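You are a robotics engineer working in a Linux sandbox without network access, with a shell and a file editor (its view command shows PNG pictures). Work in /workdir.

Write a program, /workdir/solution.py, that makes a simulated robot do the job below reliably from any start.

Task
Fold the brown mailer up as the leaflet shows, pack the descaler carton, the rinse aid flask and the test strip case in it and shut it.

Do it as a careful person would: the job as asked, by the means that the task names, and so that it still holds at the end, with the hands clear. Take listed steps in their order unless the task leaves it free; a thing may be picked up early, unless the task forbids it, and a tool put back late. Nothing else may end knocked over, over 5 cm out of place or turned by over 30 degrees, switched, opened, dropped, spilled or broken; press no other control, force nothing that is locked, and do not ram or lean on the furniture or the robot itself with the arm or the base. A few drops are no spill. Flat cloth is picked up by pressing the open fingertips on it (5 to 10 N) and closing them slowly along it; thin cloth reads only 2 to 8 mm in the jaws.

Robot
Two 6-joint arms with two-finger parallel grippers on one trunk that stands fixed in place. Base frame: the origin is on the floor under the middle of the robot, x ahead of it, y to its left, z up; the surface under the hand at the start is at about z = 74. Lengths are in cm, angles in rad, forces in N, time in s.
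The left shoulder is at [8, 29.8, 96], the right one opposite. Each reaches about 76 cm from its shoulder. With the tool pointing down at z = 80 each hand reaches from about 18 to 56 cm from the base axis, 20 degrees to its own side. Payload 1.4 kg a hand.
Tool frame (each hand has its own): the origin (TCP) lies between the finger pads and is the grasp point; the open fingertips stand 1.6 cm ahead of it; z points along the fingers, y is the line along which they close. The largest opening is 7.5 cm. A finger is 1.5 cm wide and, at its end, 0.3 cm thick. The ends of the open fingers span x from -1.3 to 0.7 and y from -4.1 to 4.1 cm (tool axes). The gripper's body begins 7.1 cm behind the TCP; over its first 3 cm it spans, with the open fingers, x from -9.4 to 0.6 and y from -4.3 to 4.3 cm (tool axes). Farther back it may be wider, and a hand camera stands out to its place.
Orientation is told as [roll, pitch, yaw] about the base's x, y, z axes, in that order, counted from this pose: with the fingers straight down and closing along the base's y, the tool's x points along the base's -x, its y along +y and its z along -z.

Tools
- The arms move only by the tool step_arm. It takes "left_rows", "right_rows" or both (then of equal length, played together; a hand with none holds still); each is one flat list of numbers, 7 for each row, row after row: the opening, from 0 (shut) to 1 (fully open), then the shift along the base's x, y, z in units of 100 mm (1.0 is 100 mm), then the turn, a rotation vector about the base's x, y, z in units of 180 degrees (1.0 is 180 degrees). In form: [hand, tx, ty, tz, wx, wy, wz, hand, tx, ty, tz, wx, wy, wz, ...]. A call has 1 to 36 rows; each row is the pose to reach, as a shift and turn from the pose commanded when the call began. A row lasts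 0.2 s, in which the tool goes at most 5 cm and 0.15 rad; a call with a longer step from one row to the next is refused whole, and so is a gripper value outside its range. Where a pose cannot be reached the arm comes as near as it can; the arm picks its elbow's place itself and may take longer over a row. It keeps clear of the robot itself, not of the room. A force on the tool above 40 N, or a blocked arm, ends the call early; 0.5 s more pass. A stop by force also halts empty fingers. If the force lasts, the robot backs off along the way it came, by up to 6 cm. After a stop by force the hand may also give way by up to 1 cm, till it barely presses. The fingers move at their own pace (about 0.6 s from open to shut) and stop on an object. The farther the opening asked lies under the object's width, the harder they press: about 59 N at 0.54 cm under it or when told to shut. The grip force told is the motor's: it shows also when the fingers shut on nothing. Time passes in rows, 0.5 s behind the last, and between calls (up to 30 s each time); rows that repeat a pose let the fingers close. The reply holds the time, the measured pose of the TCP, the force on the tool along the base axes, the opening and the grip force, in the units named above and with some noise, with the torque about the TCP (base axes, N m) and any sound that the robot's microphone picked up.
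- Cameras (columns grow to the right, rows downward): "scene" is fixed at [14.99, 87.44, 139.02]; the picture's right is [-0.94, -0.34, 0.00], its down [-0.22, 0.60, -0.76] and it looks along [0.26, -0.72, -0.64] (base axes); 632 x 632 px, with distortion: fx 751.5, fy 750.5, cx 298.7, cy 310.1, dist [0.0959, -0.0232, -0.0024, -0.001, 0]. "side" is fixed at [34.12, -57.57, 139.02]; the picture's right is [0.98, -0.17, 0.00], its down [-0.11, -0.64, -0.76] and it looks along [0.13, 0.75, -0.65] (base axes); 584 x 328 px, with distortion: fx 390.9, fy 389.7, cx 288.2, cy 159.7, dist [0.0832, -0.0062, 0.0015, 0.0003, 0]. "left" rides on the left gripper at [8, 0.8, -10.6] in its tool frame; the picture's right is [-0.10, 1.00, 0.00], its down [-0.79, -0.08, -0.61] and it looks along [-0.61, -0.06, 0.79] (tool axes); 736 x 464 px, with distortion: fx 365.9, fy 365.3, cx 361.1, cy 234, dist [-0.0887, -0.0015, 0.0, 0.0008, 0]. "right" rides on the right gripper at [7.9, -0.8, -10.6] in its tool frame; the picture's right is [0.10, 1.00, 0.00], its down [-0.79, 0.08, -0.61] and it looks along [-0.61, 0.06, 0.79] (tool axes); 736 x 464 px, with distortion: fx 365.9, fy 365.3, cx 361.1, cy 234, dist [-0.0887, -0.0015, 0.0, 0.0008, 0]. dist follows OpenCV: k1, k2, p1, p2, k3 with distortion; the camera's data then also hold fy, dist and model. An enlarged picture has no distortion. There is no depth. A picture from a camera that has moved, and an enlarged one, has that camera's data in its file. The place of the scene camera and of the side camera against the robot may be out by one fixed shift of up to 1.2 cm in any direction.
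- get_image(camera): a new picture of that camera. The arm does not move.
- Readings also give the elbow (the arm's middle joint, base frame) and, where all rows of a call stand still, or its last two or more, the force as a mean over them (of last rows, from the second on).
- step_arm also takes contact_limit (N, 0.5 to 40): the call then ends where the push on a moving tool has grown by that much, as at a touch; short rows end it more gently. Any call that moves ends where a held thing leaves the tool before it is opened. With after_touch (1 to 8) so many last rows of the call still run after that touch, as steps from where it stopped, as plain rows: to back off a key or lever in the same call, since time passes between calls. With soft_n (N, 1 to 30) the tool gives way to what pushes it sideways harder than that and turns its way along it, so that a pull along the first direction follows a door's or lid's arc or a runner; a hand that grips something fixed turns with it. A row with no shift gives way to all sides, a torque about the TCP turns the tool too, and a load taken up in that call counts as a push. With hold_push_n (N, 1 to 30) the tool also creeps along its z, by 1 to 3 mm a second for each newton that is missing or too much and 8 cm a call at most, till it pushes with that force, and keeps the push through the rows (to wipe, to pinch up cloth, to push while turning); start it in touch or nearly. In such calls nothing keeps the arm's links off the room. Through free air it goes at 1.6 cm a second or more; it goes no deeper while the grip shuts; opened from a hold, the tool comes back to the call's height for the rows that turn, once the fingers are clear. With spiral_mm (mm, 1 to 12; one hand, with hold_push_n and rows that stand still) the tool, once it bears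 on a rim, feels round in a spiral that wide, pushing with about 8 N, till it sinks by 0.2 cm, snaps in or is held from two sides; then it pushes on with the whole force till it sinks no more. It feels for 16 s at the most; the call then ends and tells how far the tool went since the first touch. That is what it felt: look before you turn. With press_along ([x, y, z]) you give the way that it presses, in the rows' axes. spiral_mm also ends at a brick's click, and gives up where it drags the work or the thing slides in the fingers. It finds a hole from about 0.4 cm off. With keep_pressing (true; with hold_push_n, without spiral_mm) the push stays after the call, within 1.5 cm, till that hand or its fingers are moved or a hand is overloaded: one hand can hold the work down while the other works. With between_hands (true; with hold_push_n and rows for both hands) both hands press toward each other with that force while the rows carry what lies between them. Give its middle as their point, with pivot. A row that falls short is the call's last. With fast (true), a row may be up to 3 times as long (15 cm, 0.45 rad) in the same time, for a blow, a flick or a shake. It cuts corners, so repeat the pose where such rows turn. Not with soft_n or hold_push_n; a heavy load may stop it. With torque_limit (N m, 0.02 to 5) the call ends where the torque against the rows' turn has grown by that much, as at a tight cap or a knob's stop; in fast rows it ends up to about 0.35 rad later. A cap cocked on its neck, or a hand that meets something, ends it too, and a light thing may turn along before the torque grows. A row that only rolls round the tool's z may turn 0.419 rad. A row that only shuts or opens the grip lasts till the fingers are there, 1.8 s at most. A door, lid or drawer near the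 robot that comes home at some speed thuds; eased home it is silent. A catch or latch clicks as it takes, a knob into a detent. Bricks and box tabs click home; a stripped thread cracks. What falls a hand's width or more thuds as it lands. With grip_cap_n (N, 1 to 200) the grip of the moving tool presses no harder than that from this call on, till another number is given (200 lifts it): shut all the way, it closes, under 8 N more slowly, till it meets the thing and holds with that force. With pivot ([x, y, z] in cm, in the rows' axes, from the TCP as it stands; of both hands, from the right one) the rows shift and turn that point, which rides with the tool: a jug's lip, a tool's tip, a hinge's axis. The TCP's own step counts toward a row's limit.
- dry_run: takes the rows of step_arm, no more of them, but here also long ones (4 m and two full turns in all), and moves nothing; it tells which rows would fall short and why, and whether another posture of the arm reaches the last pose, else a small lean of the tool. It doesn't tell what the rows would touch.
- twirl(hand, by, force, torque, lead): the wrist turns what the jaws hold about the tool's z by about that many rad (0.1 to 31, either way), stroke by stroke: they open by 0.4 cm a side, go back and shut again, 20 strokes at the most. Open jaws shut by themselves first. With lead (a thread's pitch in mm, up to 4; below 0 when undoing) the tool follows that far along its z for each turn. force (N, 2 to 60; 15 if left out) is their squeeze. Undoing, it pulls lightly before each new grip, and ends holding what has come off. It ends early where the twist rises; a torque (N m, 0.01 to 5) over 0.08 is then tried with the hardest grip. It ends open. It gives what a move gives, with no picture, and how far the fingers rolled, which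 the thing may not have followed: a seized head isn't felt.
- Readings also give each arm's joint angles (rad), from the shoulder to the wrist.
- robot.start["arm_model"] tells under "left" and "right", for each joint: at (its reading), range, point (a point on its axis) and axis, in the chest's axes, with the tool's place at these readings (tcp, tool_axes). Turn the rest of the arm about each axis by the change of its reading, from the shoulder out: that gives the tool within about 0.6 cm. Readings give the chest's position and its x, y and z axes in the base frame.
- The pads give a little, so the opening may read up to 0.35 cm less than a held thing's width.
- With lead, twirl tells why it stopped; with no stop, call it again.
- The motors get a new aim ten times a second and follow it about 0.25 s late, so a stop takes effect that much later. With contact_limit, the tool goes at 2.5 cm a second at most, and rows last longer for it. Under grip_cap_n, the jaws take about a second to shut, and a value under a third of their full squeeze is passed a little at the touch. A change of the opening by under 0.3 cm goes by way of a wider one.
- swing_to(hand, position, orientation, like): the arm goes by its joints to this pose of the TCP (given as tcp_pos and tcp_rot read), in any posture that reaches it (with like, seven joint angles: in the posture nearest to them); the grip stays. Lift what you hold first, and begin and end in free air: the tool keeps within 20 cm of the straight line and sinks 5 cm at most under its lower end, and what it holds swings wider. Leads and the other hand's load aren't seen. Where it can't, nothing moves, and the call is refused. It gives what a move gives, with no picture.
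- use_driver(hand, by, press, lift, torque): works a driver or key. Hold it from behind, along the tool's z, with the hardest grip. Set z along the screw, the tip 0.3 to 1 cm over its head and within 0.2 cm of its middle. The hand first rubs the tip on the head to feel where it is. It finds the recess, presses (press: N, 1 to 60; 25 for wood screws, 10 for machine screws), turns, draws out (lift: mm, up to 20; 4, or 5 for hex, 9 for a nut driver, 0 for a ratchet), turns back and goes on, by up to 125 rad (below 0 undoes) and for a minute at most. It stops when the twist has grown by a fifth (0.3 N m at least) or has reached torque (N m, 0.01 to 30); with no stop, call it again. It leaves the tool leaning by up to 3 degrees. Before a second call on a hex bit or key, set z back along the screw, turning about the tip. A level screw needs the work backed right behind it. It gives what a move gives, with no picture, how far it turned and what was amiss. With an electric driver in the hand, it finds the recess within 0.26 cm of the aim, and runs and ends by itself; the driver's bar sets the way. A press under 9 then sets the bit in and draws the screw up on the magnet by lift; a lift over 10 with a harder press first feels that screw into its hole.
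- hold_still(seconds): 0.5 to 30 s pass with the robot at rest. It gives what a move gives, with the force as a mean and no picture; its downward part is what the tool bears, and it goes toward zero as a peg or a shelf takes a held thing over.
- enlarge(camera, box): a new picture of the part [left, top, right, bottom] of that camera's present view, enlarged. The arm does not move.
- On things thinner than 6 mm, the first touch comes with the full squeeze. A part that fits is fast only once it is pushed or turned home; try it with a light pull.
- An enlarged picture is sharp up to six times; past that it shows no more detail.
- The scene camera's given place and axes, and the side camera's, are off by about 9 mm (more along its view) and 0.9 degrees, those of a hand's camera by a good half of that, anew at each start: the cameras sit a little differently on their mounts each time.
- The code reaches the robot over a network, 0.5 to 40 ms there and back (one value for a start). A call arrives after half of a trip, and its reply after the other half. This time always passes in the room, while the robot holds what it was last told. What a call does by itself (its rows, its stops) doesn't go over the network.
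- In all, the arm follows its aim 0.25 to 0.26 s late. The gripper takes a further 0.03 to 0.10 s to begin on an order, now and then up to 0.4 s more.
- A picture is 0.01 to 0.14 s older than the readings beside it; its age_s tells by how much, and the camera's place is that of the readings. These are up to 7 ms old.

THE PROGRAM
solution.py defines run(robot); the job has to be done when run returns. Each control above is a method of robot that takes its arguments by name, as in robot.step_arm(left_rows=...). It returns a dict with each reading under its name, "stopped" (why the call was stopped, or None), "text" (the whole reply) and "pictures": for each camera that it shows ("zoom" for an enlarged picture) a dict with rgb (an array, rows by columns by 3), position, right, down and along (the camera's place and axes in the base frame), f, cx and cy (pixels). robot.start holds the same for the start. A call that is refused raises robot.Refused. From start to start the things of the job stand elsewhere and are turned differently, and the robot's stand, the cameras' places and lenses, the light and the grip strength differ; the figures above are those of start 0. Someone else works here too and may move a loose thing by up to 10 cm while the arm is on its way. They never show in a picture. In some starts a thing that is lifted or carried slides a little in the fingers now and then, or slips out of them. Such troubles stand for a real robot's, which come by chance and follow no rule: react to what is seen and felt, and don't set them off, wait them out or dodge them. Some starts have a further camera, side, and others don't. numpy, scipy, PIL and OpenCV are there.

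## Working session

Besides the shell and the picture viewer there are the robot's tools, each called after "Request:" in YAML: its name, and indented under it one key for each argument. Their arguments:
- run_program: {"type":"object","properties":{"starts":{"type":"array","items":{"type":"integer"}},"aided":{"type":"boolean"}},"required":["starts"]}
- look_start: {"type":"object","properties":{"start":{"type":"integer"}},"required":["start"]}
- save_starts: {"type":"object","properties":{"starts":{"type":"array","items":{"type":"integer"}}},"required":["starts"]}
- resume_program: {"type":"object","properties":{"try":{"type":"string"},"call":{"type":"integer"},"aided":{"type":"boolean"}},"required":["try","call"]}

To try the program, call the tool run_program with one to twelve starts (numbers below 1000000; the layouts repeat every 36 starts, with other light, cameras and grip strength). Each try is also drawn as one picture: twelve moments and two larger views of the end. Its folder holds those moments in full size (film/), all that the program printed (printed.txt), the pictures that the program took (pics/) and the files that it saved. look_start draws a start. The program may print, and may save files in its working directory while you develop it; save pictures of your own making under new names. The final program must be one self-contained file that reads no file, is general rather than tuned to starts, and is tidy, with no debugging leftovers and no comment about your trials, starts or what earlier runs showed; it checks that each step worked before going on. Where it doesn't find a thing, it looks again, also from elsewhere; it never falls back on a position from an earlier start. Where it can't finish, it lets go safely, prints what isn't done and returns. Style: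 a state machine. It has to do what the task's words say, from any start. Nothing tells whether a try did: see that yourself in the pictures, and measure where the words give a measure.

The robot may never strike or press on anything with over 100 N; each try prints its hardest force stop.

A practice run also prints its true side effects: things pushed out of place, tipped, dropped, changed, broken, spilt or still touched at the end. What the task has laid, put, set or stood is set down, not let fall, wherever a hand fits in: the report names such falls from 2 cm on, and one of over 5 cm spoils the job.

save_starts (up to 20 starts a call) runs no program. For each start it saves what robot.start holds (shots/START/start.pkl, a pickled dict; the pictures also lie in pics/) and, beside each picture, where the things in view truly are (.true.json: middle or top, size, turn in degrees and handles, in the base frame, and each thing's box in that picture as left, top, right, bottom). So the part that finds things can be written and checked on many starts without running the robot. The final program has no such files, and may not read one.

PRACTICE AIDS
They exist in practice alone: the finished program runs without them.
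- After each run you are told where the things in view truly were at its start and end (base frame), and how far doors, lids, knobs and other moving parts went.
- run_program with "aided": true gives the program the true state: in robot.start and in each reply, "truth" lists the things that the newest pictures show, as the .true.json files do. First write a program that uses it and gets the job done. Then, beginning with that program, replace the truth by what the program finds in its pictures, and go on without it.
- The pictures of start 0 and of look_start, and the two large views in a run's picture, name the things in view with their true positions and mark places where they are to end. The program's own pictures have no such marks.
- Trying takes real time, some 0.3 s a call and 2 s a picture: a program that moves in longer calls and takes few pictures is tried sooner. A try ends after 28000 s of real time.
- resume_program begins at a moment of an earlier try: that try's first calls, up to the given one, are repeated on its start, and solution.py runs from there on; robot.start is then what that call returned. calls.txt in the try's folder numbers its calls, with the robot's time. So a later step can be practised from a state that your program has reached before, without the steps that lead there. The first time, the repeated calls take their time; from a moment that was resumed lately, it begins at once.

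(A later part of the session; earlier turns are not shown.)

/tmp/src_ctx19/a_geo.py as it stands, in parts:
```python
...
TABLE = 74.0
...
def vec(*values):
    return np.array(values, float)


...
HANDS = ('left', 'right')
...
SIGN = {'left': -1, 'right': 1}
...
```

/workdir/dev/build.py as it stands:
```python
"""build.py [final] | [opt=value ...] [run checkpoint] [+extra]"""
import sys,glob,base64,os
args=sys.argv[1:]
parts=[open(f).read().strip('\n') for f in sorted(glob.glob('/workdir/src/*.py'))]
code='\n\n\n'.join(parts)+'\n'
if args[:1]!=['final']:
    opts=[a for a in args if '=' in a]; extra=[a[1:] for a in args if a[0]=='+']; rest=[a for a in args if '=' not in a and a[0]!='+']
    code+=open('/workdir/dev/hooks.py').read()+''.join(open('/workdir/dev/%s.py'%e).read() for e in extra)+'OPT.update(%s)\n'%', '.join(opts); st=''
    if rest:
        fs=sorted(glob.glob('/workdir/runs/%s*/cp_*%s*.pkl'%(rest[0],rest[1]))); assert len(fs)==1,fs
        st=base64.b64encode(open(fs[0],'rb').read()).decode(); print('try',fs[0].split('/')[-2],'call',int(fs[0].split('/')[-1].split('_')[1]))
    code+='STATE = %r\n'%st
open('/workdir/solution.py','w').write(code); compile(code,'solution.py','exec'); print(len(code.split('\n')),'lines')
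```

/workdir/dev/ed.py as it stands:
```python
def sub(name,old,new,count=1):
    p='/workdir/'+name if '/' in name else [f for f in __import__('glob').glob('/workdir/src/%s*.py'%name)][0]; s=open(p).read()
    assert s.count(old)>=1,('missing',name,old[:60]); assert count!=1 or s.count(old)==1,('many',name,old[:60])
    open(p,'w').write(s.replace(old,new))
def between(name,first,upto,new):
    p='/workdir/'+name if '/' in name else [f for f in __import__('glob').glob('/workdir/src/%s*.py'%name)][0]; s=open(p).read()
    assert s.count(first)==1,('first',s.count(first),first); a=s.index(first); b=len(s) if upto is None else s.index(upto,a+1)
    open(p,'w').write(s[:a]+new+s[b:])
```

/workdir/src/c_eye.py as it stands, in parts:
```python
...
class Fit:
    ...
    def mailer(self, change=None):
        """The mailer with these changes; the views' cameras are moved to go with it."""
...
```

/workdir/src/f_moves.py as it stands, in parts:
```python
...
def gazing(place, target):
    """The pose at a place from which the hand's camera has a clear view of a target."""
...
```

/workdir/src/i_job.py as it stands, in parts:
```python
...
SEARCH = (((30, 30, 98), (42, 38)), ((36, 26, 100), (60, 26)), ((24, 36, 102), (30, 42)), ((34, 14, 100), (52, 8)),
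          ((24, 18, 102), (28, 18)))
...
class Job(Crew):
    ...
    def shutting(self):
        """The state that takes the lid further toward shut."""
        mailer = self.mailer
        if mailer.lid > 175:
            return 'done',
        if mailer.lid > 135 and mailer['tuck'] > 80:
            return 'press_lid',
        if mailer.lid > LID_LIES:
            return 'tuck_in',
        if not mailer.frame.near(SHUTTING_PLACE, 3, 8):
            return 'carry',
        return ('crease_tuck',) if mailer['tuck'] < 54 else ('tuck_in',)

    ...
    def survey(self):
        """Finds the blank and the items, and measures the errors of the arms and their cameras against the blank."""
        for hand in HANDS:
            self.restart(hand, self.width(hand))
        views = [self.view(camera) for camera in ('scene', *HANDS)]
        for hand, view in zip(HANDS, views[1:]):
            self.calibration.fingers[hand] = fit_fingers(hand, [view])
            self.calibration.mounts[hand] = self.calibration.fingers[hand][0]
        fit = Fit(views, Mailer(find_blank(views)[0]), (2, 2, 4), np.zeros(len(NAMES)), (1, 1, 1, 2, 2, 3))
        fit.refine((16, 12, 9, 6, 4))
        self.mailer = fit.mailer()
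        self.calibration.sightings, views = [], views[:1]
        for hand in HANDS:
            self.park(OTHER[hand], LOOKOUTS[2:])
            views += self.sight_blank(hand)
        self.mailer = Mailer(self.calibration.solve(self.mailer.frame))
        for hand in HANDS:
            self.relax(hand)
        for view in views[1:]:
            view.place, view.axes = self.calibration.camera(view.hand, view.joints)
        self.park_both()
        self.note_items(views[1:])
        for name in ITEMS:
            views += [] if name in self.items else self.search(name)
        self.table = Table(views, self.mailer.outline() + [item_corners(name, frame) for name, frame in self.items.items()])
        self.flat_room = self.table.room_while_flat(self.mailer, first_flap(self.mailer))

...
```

View /workdir/runs/081_start105/film.png

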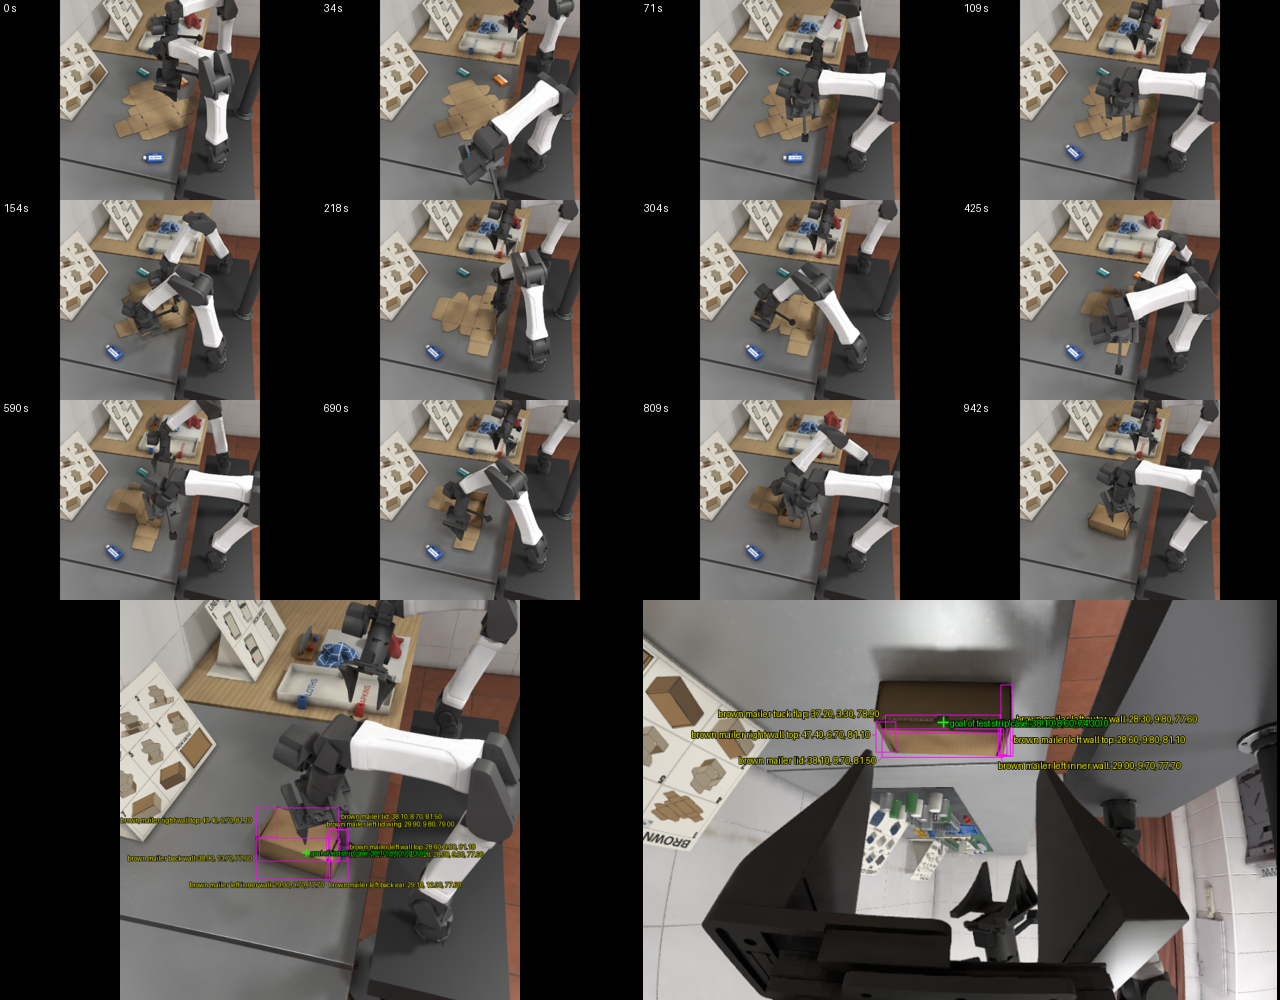

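```bash
cd /workdir; for r in runs/07[7-9]_* runs/080*; do echo $r; tail -3 $r/log.txt | sed 's/  */ /g' | cut -c1-260; done 2>&1 | head -70; cat /workdir/runs/081_start105/calls.txt | tail -50 | awk '{printf "%s %s %s; ",$1,$2,$4}'
```

```text
runs/077_start10
 726 t1102 look inspect:65 (38.4 5.5 -10) F84 B91 L92 K82 lfe84 lbe84 lw103 lo91 lt78 li96 rfe87 rbe87 rw91 ro89 rt73 ri96 cpu 0.4
 726 t1102 off (0.13 0.18 1.4) K-5 lfe-5 lbe-6 lt-4 rfe-3 rt-10 | 
 726 t1102 END surve@0 shift.dc@58 shift.tsc@85 shift.raf@113 ! find.raf@123 shift.raf@132 pry.lw@158 fold.lw@181 carry@238 pry.rw@258 fold.rw@282 fold.lw@334 crank@382 carry@436 pry.f@458 ! pry.f@477 ! pry.f@496 fold.f@518 twist.r@578 twist.l@652 pry.ri@729 r
runs/077_start13
 718 t1095 look inspect:65 (39.2 6.2 -9) F88 B88 L95 K79 lfe85 lbe87 lw101 lo89 lt77 li97 rfe85 rbe86 rw96 ro90 rt78 ri99 cpu 0.5
 718 t1095 off (-0.00 0.39 2.8) K-6 lfe-5 lbe-3 lt-6 rfe-4 rbe-4 rt-6 ri4 | 
 718 t1095 END surve@0 shift.dc@58 shift.raf@88 shift.tsc@115 pry.rw@136 fold.rw@165 carry@218 pry.lw@241 fold.lw@261 crank@312 crank@366 carry@422 pry.f@441 fold.f@462 ! fold.f@493 twist.r@550 twist.l@628 pry.ri@702 roll.r@725 pry.li@785 roll.l@806 pack.tsc@8
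runs/077_start14
 167 t 253 look inspect:65 (45.5 -4.8 -26) rw102 cpu 1.0
 167 t 253 off (0.27 0.58 -2.5) | 
 167 t 253 END surve@0 shift.raf@55 pry.rw@82 fold.rw@105 carry@155 pry.f@176 ! pry.f@187 ! pry.f@199 ! pry.f@210 ! pry.f@221 ! pry.f@231 ! pry.f@242 !
runs/077_start17
 740 t1097 look inspect:65 (39.0 9.0 -13) F84 B89 L94 K78 lfe87 lbe87 lw103 lo90 lt76 li96 rfe84 rbe85 rw98 ro89 rt83 ri98 cpu 0.5
 740 t1097 off (-0.09 -0.07 1.2) K-7 lbe-3 lt-5 rfe-5 rbe-5 | 
 740 t1097 END surve@0 shift.raf@57 shift.dc@83 shift.tsc@107 pry.rw@132 ! fold.rw@156 carry@208 pry.f@235 ! pry.f@257 fold.f@280 carry@345 pry.lw@365 fold.lw@385 crank@436 twist.r@487 twist.l@566 pry.ri@640 roll.r@662 pry.li@718 ! pry.li@738 pry.li@760 roll.l
runs/077_start5
 681 t1027 look inspect:65 (38.3 6.4 -10) F88 B88 L95 K80 lfe85 lbe88 lw103 lo90 lt77 li96 rfe84 rbe84 rw94 ro86 rt79 ri98 cpu 0.5
 681 t1027 off (0.05 0.53 -1.4) F3 K-5 lfe-4 lt-6 rfe-5 rbe-5 rw-3 ro-3 rt-7 ri4 | 
 681 t1027 END surve@0 shift.raf@53 ! shift.raf@67 pry.f@89 pry.f@115 pry.f@139 fold.f@162 carry@217 pry.rw@240 fold.rw@261 pry.lw@308 fold.lw@331 crank@378 twist.r@430 twist.l@503 pry.ri@576 roll.r@594 pry.li@652 roll.l@675 pack.tsc@732 pack.dc@732 pack.tsc@7
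runs/077_start6
 728 t1108 look inspect:65 (40.6 5.7 -10) F84 B85 L97 K86 lfe82 lbe87 lw101 lo89 lt79 li97 rfe86 rbe85 rw97 ro90 rt75 ri97 cpu 0.4
 728 t1108 off (0.43 -0.05 1.8) K5 lfe-7 lt-3 rfe-3 rbe-4 rt-8 | 
 728 t1108 END surve@0 shift.dc@58 ! shift.dc@72 ! shift.dc@80 shift.tsc@116 pry.f@146 pry.f@173 fold.f@198 carry@262 ! carry@279 pry.rw@303 fold.rw@327 pry.lw@374 fold.lw@397 crank@452 carry@506 twist.r@528 twist.l@604 pry.ri@679 roll.r@699 pry.li@753 roll.l@
runs/078_start5
 666 t 988 look inspect:67 (38.6 8.4 -13) F86 B88 L95 K79 lfe84 lbe88 lw103 lo90 lt77 li96 rfe84 rbe84 rw94 ro86 rt79 ri98 cpu 0.4
 666 t 988 off (0.11 0.55 -0.9) F3 K-6 lfe-5 lt-5 rfe-6 rbe-5 rw-3 ro-3 rt-6 ri4 | 
 666 t 988 END tuck_@884 ! tuck_@922 ! tuck_@944
runs/079_start5
 645 t 965 look inspect:68 (39.3 9.8 -9) F87 B88 L96 K80 lfe84 lbe89 lw103 lo90 lt77 li96 rfe84 rbe84 rw94 ro87 rt78 ri98 cpu 0.4
 645 t 965 off (0.20 0.55 -0.8) F3 K-5 lfe-5 lt-5 rfe-5 rbe-5 rw-3 ro-3 rt-7 ri3 | 
 645 t 965 END tuck_@884 ! tuck_@923
runs/080_start5
 630 t 946 look inspect:68 (38.9 10.1 -7) F86 B89 L94 K81 lfe86 lbe89 lw103 lo90 lt77 li96 rfe84 rbe84 rw95 ro87 rt78 ri98 cpu 0.6
 630 t 946 off (0.23 0.43 -1.0) F3 K-5 lfe-4 lt-5 rfe-6 rbe-5 ro-3 rt-7 ri3 | 
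 630 t 946 END tuck_@884
469 858.5 step_arm; 470 859.4 step_arm; 471 860.4 step_arm; 472 861.3 step_arm; 473 863.6 step_arm; 474 866.4 step_arm; 475 866.4 get_image; 476 866.5 get_image; 477 870.4 step_arm; 478 870.4 get_image; 479 872.8 step_arm; 480 873.7 step_arm; 481 874.7 step_arm; 482 876.2 step_arm; 483 880.1 step_arm; 484 888.7 hold_still; 485 891.2 step_arm; 486 893.1 step_arm; 487 895.5 step_arm; 488 895.5 get_image; 489 895.6 get_image; 490 898.5 step_arm; 491 898.5 get_image; 492 900.6 step_arm; 493 901.5 step_arm; 494 902.4 step_arm; 495 904.0 step_arm; 496 904.9 step_arm; 497 909.3 step_arm; 498 909.3 get_image; 499 911.3 step_arm; 500 912.2 step_arm; 501 913.2 step_arm; 502 915.2 step_arm; 503 917.1 step_arm; 504 918.9 step_arm; 505 920.4 step_arm; 506 922.1 step_arm; 507 924.6 step_arm; 508 927.2 step_arm; 509 928.8 step_arm; 510 930.0 step_arm; 511 931.6 step_arm; 512 932.7 step_arm; 513 933.9 step_arm; 514 935.5 step_arm; 515 938.2 step_arm; 516 942.2 step_arm; 517 942.2 get_image; 518 942.3 get_image; 
```

```bash
cd /workdir; sim/run - <<'E'
from ed import *
sub('i','''        if mailer.lid > 175:
''','''        if mailer.lid > (179 if self.visits['press_lid',] < 3 else 175):
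''')
sub('i','''        if mailer.lid > 135 and mailer['tuck'] > 80:''','''        if mailer.lid > 165 or mailer.lid > 135 and mailer['tuck'] > 80:''')
sub('i','''        views = []
        for hand, ((x, y, z), (far, aside)) in product(HANDS if name.endswith('flask') else HANDS[::-1], SEARCH):
            k = -SIGN[hand]
            pose = gazing(vec(x, k * y, z), vec(far, k * aside, TABLE))
''','''        views, varied = [], (0, 5, -5)[self.visits['recover',] % 3]
        for hand, ((x, y, z), (far, aside)) in product(HANDS if name.endswith('flask') else HANDS[::-1], SEARCH):
            k = -SIGN[hand]
            pose = gazing(vec(x, k * (y + varied), z), vec(far, k * aside, TABLE))
''')
E
python3 dev/build.py; cat src/g_plan.py
```

```text
2711 lines

# ------------------------------------------------------------------ planning

Choice = namedtuple('Choice', 'score hand move swept')
HAND_GAP = 3.5
LIFTED = 5.5
HANDLES = ('front', 'right wing', 'left wing')
BUILDING_PLACE = Frame(39.5, 0, -90)
SHUTTING_PLACE = Frame(37.5, 5, -10)


def ranked(options, frame, mailer, skip=()):
    """Of options (hand, move, cost) in a frame, those that the arms can do, best first."""
    choices = []
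    for hand, move, cost in options:
        poses = frame.poses(key_poses(move))
        score, swept = ease(hand, poses)
        if score > 0:
            cost += sum(0.4 for mishap in MISHAPS[hand] if any(pose.near(mishap, 4, 11) for pose in poses))
            choices.append(Choice(score - cost - max(0, 0.5 - mailer.room(swept, skip)) / 2, hand, move, swept))
    return sorted(choices, key=lambda choice: -choice.score)


def best(choices, what):
    if not choices:
        raise Setback(f'no hand can {what}')
    return choices[0]


def paired(workers, holders, frame, across=0 * X):
    """The best pair of a working and a holding hand that keep clear of each other, in a list.

    A holder does best where it is not set off from the worker in the direction `across`.
    """
    top, found = -np.inf, []
    for hand in HANDS:
        others = [holder for holder in holders if holder.hand != hand]
        bodies = np.array([balls(other.hand, frame.pose(other.move['press'][0])) for other in others]).reshape(-1, 4)
        merits = vec(*(other.score for other in others))
        places = vec(*(other.move['press'][0].place @ across for other in others))
        for worker in (worker for worker in workers if worker.hand == hand and others):
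            scores = np.minimum(worker.score, merits) + 0.2 * (worker.score + merits)
            if scores.max() <= top:
                break
            apart = (cdist(bodies[:, :3], worker.swept[:, :3]) - worker.swept[:, 3]).min(1) - bodies[:, 3]
            room = apart.reshape(len(others), -1).min(1)
            scores -= np.abs(places - worker.move['down'][0].place @ across) / 25 + np.maximum(0, 6 - room) / 5
            scores[room < HAND_GAP] = -np.inf
            if scores.max() > top:
                top, found = scores.max(), [(worker, others[scores.argmax()])]
    return found


def plan_sightings(hand, target, count=6):
    """Poses from which a hand's camera sees the table round a target, as unlike one another as may be."""
    ahead = (target - arm_base(hand)) * (1, 1, 0)
    distance, ahead = norm(ahead), ahead / norm(ahead)
    target = target - np.clip(distance - 40, 0, 14) * ahead
    poses = [gazing(target - back * turn(Z, swing) @ ahead + up * Z, target)
             for swing, back, up in product((-85, -45, 0, 45, 85), (7, 14, 21, 28), (20, 26))]
    poses = [pose for pose in poses if ease(hand, [pose])[0] > 0.5]
    joints, chosen = np.array([joints_for(hand, pose) for pose in poses]), [0]
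    while len(chosen) < min(count, len(poses)):
        chosen.append(cdist(joints, joints[chosen]).min(1).argmax())
    return [poses[i] for i in sorted(chosen, key=lambda i: joints[i, 5])]


def flap_approaches(flap):
    """The hands, the places along a flap and the sides for the gripper's tail from which it may be worked."""
    across = cross(Z, FLAPS[flap][1])
    return product(HANDS, (-7, -3.5, 3.5, 7) if flap == 'front' else (0,), (across, -across))


def plan_prying(mailer, flap, scrape=18):
    options = ((hand, prying(flap, along, tail, lean, top, scrape), abs(lean) / 60 + (35 - top) / 20)
               for hand, along, tail in flap_approaches(flap) for lean, top in product((-14, 0, 12, 22, 30), (26, 30, 35)))
    return best(ranked(options, mailer.frame, mailer, [flap]), 'lift the ' + flap)


def plan_holding(mailer, flap, hands, spots, push):
    """Ways to pin the mailer at some spots, clear of a flap that is being folded over."""
    options = ((hand, holding(spot, turn(Z, angle) @ X, lean, FULL_WIDTH, push), abs(lean) / 200)
               for hand, spot, angle, lean in product(hands, spots, range(0, 360, 45), (-20, 0, 15, 24, 32)))
    passing = [mailer.folded({flap: angle}) for angle in (110, 130, 150)]
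    return [holder for holder in ranked(options, mailer.frame, mailer) if min(each.room(holder.swept) for each in passing) > 0]


def plan_wedging(mailer, flap, lower=0):
    """A hand that folds the front wall or a wing, and one that holds the panel next to it."""
    outward = FLAPS[flap][1]
    if flap == 'front':
        top, push, spots = 149, 25, product((-7, -3.5, 0, 3.5, 7), (2, 3.3))
    else:
        top, push, spots = 168, 18, product(vec(-3, -5.5, -7.8) * outward[0], (14.5, 17.5, 20))
    options = ((hand, wedging(flap, along, tail, lean, tilt, mailer[flap], top, lower),
                abs(lean) / 100 + max(0, 20 - tilt + 12 * (tilt > 22)) / 50)
               for hand, along, tail in flap_approaches(flap) for lean, tilt in product((-15, 0, 15, 28), (0, 10, 20, 25, 32)))
    workers = ranked(options, mailer.frame, mailer, [name for name in NAMES if flap in name])
    holders = plan_holding(mailer, flap, sorted({OTHER[worker.hand] for worker in workers}), spots, push)
    return best(paired(workers, holders, mailer.frame, cross(Z, outward)), 'fold the ' + flap)


def first_flap(mailer):
    """The flap that is best folded where the blank lies, to serve as its handle."""
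    def merit(flap):
        try:
            choices = plan_prying(mailer, flap), *plan_wedging(mailer.folded({flap: 10}), flap)
        except Setback:
            return -9
        return min(choice.score for choice in choices) + 0.4 * (flap == 'front')

    if mailer['front'] > LIFTED or merit('front') > 0.65:
        return 'front'
    return next((flap for flap in HANDLES if mailer[flap] > LIFTED), None) or max(HANDLES, key=merit)


def plan_cranking(mailer):
    rest = (mailer['back'], mailer.lid) if mailer['back'] > 10 else (0, 0)
    workers = ranked((('right', cranking(lean, *rest), abs(lean - 20) / 80) for lean in (8, 16, 24, 32)),
                     mailer.frame, mailer, ['right wing', 'lid'])
    holders = ranked((('left', holding(CRANK_HOLD, turn(Z, angle) @ X, 30, 0.6, 29, 0.13 * Y), 0) for angle in (5, 15)),
                     mailer.frame, mailer.folded({'back': 135, 'lid': -126}))
    return best(paired(workers, holders, mailer.frame), 'fold the back wall')


def carrying_frames(mailer, goal, far):
    """The frames on the mailer's way to a goal, bent toward the robot where it would reach beyond x = far."""
    count = int(max(abs(wrap(goal.yaw - mailer.frame.yaw)) / 6, norm(goal.origin - mailer.frame.origin) / 1.5)) + 2
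    frames = [mailer.frame.toward(goal, part) for part in np.linspace(0, 1, count)]
    reach = [np.vstack(mailer.moved(frame).outline())[:, 0].max() for frame in frames]
    far = max(far, reach[0], reach[-1])
    return [Frame(frame.origin[0] - max(0, x - far), frame.origin[1], frame.yaw) for frame, x in zip(frames, reach)]


def handles(mailer):
    """The grips by which the mailer may be carried, each with its cost and the panels that it may touch."""
    if mailer['right outer'] > 80:
        for hand, side, lean in product(HANDS, HANDS, (0, 15, 30)):
            yield (hand, wall_gripping(SIGN[side], 0, 4.4, lean, 0), abs(lean - 15) / 60), [name for name in NAMES if side in name]
        return
    for flap in [flap for flap in HANDLES if mailer[flap] > 65]:
        ways = product((-4, 4), [mailer[flap]]) if flap == 'front' else product([0], (mailer[flap], 90))
        for hand, (along, angle), end, lean in product(HANDS, ways, (1, -1), (0, 15, 30, -15)):
            yield (hand, flap_gripping(mailer, flap, along, angle, end, lean), abs(lean) / 60 + 0.3 * (flap != 'front')), [flap, 'lid']


def plan_carrying(mailer, frames):
    """The grip that carries the mailer farthest along the frames, those that it passes, and the panel that it takes."""
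    plans = []
    for option, skip in handles(mailer):
        passed = list(takewhile(bool, (ranked([option], frame, mailer.moved(frame), skip) for frame in frames)))
        if len(passed) > 1:
            swept = np.vstack([choices[0].swept for choices in passed[::3] + passed[-1:]])
            plans.append((Choice(min(choices[0].score for choices in passed), *option[:2], swept), frames[:len(passed)], skip[0]))
    return best(sorted(plans, key=lambda plan: -len(plan[1]) - 3 * plan[0].score), 'move the mailer')


def plan_lid(mailer, make, what):
    """The lean at which a move of the left hand on the lid goes best, and that move."""
    moves = {lean: make(mailer['back'], mailer.lid, mailer['tuck'], lean) for lean in (8, 16, 22, 28, 35)}
    options = [('left', move, abs(lean - 15) / 50) for lean, move in moves.items()]
    chosen = best(ranked(options, mailer.frame, mailer, NAMES), what).move
    return next((lean, move) for lean, move in moves.items() if move is chosen)


def cells(points):
    return (points[..., :2] - GRID[0, 0, :2]) / CELL


def room_map(shapes):
    """For each cell of the grid, how far it lies outside some convex shapes; below 0 inside them."""
    canvas = np.ones(GRID.shape[:2], np.uint8)
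    for corners in shapes:
        cv2.fillConvexPoly(canvas, cv2.convexHull((cells(corners) * 8).astype(np.int32)), 0, shift=3)
    outside, inside = (cv2.distanceTransform(part, cv2.DIST_L2, 5) * CELL for part in (canvas, 1 - canvas))
    return np.minimum(outside, 50) - inside


def item_rim(name, frame):
    """Points round an item, with room for the flask's cap."""
    half = ITEMS[name][0] / 2 + 1.9 * X * name.endswith('flask')
    return frame.points(np.array(list(product((-1, -0.5, 0, 0.5, 1), (-1, 1), (0,)))) * half)


class Table:
    """The part of the table that may be used, as a map of the distance from its border."""

    def __init__(self, views, shapes):
        corners = np.vstack(shapes)
        low, high = corners.min(0), corners.max(0)
        self.far = max(60, high[0])
        self.flat_place = Frame(np.clip(self.far - 29, 31.5, 38.5), 0, -90)
        votes = sum(bare_table(view, GRID.reshape(-1, 3)) for view in views).reshape(GRID.shape[:2])
        usable = ((votes > 0) | (room_map(shapes) < 2.5)).astype(np.uint8)
        usable = cv2.morphologyEx(usable, cv2.MORPH_CLOSE, np.ones((3, 3)))
        usable &= ((GRID >= (max(18, low[0] - 4), low[1] - 8, 0)) & (GRID <= (self.far, max(34, high[1] + 2), 99))).all(2)
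        self.room = cv2.distanceTransform(usable, cv2.DIST_L2, 5) * CELL

    def room_while_flat(self, blank, flap):
        """For each cell, how far it lies outside what the blank and the hands will need if this flap is folded first."""
        carried = blank.folded({flap: 90})
        swept = [corners for frame in carrying_frames(carried, self.flat_place, self.far) for corners in carried.moved(frame).outline()]
        worked = blank.outline([flap]) + Mailer(self.flat_place).outline(['left wing', 'right wing'])
        return np.minimum.reduce([room_map(swept) - 1.5, room_map(worked) - 4.2, room_while_building(carried)])


def room_while_building(mailer):
    """For each cell, how far it lies outside what the mailer and the hands need at the building place."""
    placed = mailer.moved(BUILDING_PLACE)
    worked = ['base'] + ['front'] * (mailer['front'] < 60) + [side + ' inner' for side in HANDS]
    return np.minimum(room_map(placed.outline()) - 1.5, room_map(placed.outline(worked)) - 4.2)


def in_the_way(name, frame, room):
    return lookup(room, cells(item_rim(name, frame))[None]).min() < 0


def plan_packing(name, frame, mailer, floor):
    """Grips on an item from which it can be laid in the box, each with its path from beside the box into it."""
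    plans = []
    options = [(hand, item_grip(name, end, lean), abs(lean - 12) / 60) for hand, end, lean in product(HANDS, (1, -1), (10, 18, 27))]
    for choice in ranked(options, frame, mailer):
        grip, k = choice.move['shut'][0], SIGN[choice.hand]
        laid = grip.turned(turn(Z, 0 if grip.axes[0, 0] * k > 0 else 180), shift=vec(0, 0.5, floor))
        laying = {'beside': [laid.shifted(vec(k * 18, 0, 3.2 - floor))],
                  'over': [laid.shifted(vec(k * x, 0, 9 - floor)) for x in (17, 0)], 'down': [laid.raised(0.5)]}
        plans += [(choice._replace(score=min(choice.score, end.score)), end)
                  for end in ranked([(choice.hand, laying, 0)], mailer.frame, mailer, NAMES)]
    return sorted(plans, key=lambda plan: -plan[0].score)


def free_spots(name, frame, room):
    """Frames at which the item lies where the map has room, nearest first."""
    centres = GRID[::3, ::3].reshape(-1, 3)
    spots = []
    for yaw in range(0, 180, 30):
        rims = centres[:, None] + item_rim(name, Frame(0, 0, yaw)) - TABLE * Z
        for centre, spare in zip(centres, lookup(room, cells(rims)).min(1)):
            if spare > 0:
                spots.append((norm(centre - frame.origin) - 3 * min(spare, 2), Frame(*centre[:2], yaw)))
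    return [spot for _, spot in sorted(spots, key=lambda spot: spot[0])]


def plan_picking(name, frame, mailer):
    options = [(hand, item_grip(name, end, lean, skew, along), abs(lean) / 100 + abs(skew) / 40 + along / 4)
               for hand, end, lean, skew, along in product(HANDS, (1, -1), (-20, 0, 15, 30, 44), (0, 14, -14), (0, 1))]
    return ranked(options, frame, mailer)


def plan_shifting(name, frame, grips, table, room, others):
    """One of these grips, and a spot out of the way where the item can be set down; or None.

    Spots from which it can be packed directly come first, and wide margins before narrow ones.
    """
    grips = sorted((grip for hand in HANDS for grip in [grip for grip in grips if grip.hand == hand][:4]), key=lambda grip: -grip.score)
    easy = [grip for grip in grips if grip.score > min(0.35, grips[0].score - 0.15)]
    for usable, (slack, packable) in product((easy, grips[len(easy):]), ((0, True), (1.2, True), (0.6, False), (2.2, False))):
        free = np.minimum(np.minimum(room, others - 4) + slack, table.room - 0.5)
        for spot, grip, flip in product(free_spots(name, frame, free)[:400], usable, (0, 180)):
            goal = Frame(*spot.origin[:2], spot.yaw + flip)
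            if ease(grip.hand, goal.poses(key_poses(grip.move)))[0] > 0.3:
                if not packable or any(plan[0].score > 0.3 for plan in plan_packing(name, spot, Mailer(BUILDING_PLACE), CARD)):
                    return grip, goal
    return None


def plan_dragging(name, frame, mailer, others):
    """A pull that brings an item nearer to an arm."""
    options = []
    for hand, aside, slope in product(HANDS, (0, 20, -20, 40, -40), (48, 55, 65)):
        inward = (arm_base(hand) - frame.origin) * (1, 1, 0)
        toward = frame.axes.T @ turn(Z, aside) @ inward / norm(inward)
        distance = np.clip(norm(inward) - 44, 5, 16)
        passed = frame.points(np.outer(np.linspace(0, distance, 4), toward))
        blocked = max(0, 5 - min(mailer.distances(passed).min(), lookup(others, cells(passed)[None]).min()))
        options.append((hand, dragging(name, toward, slope, distance), abs(aside) / 80 + blocked / 3 + norm(inward) / 30))
    return best(ranked(options, frame, mailer), 'reach the ' + name)
```

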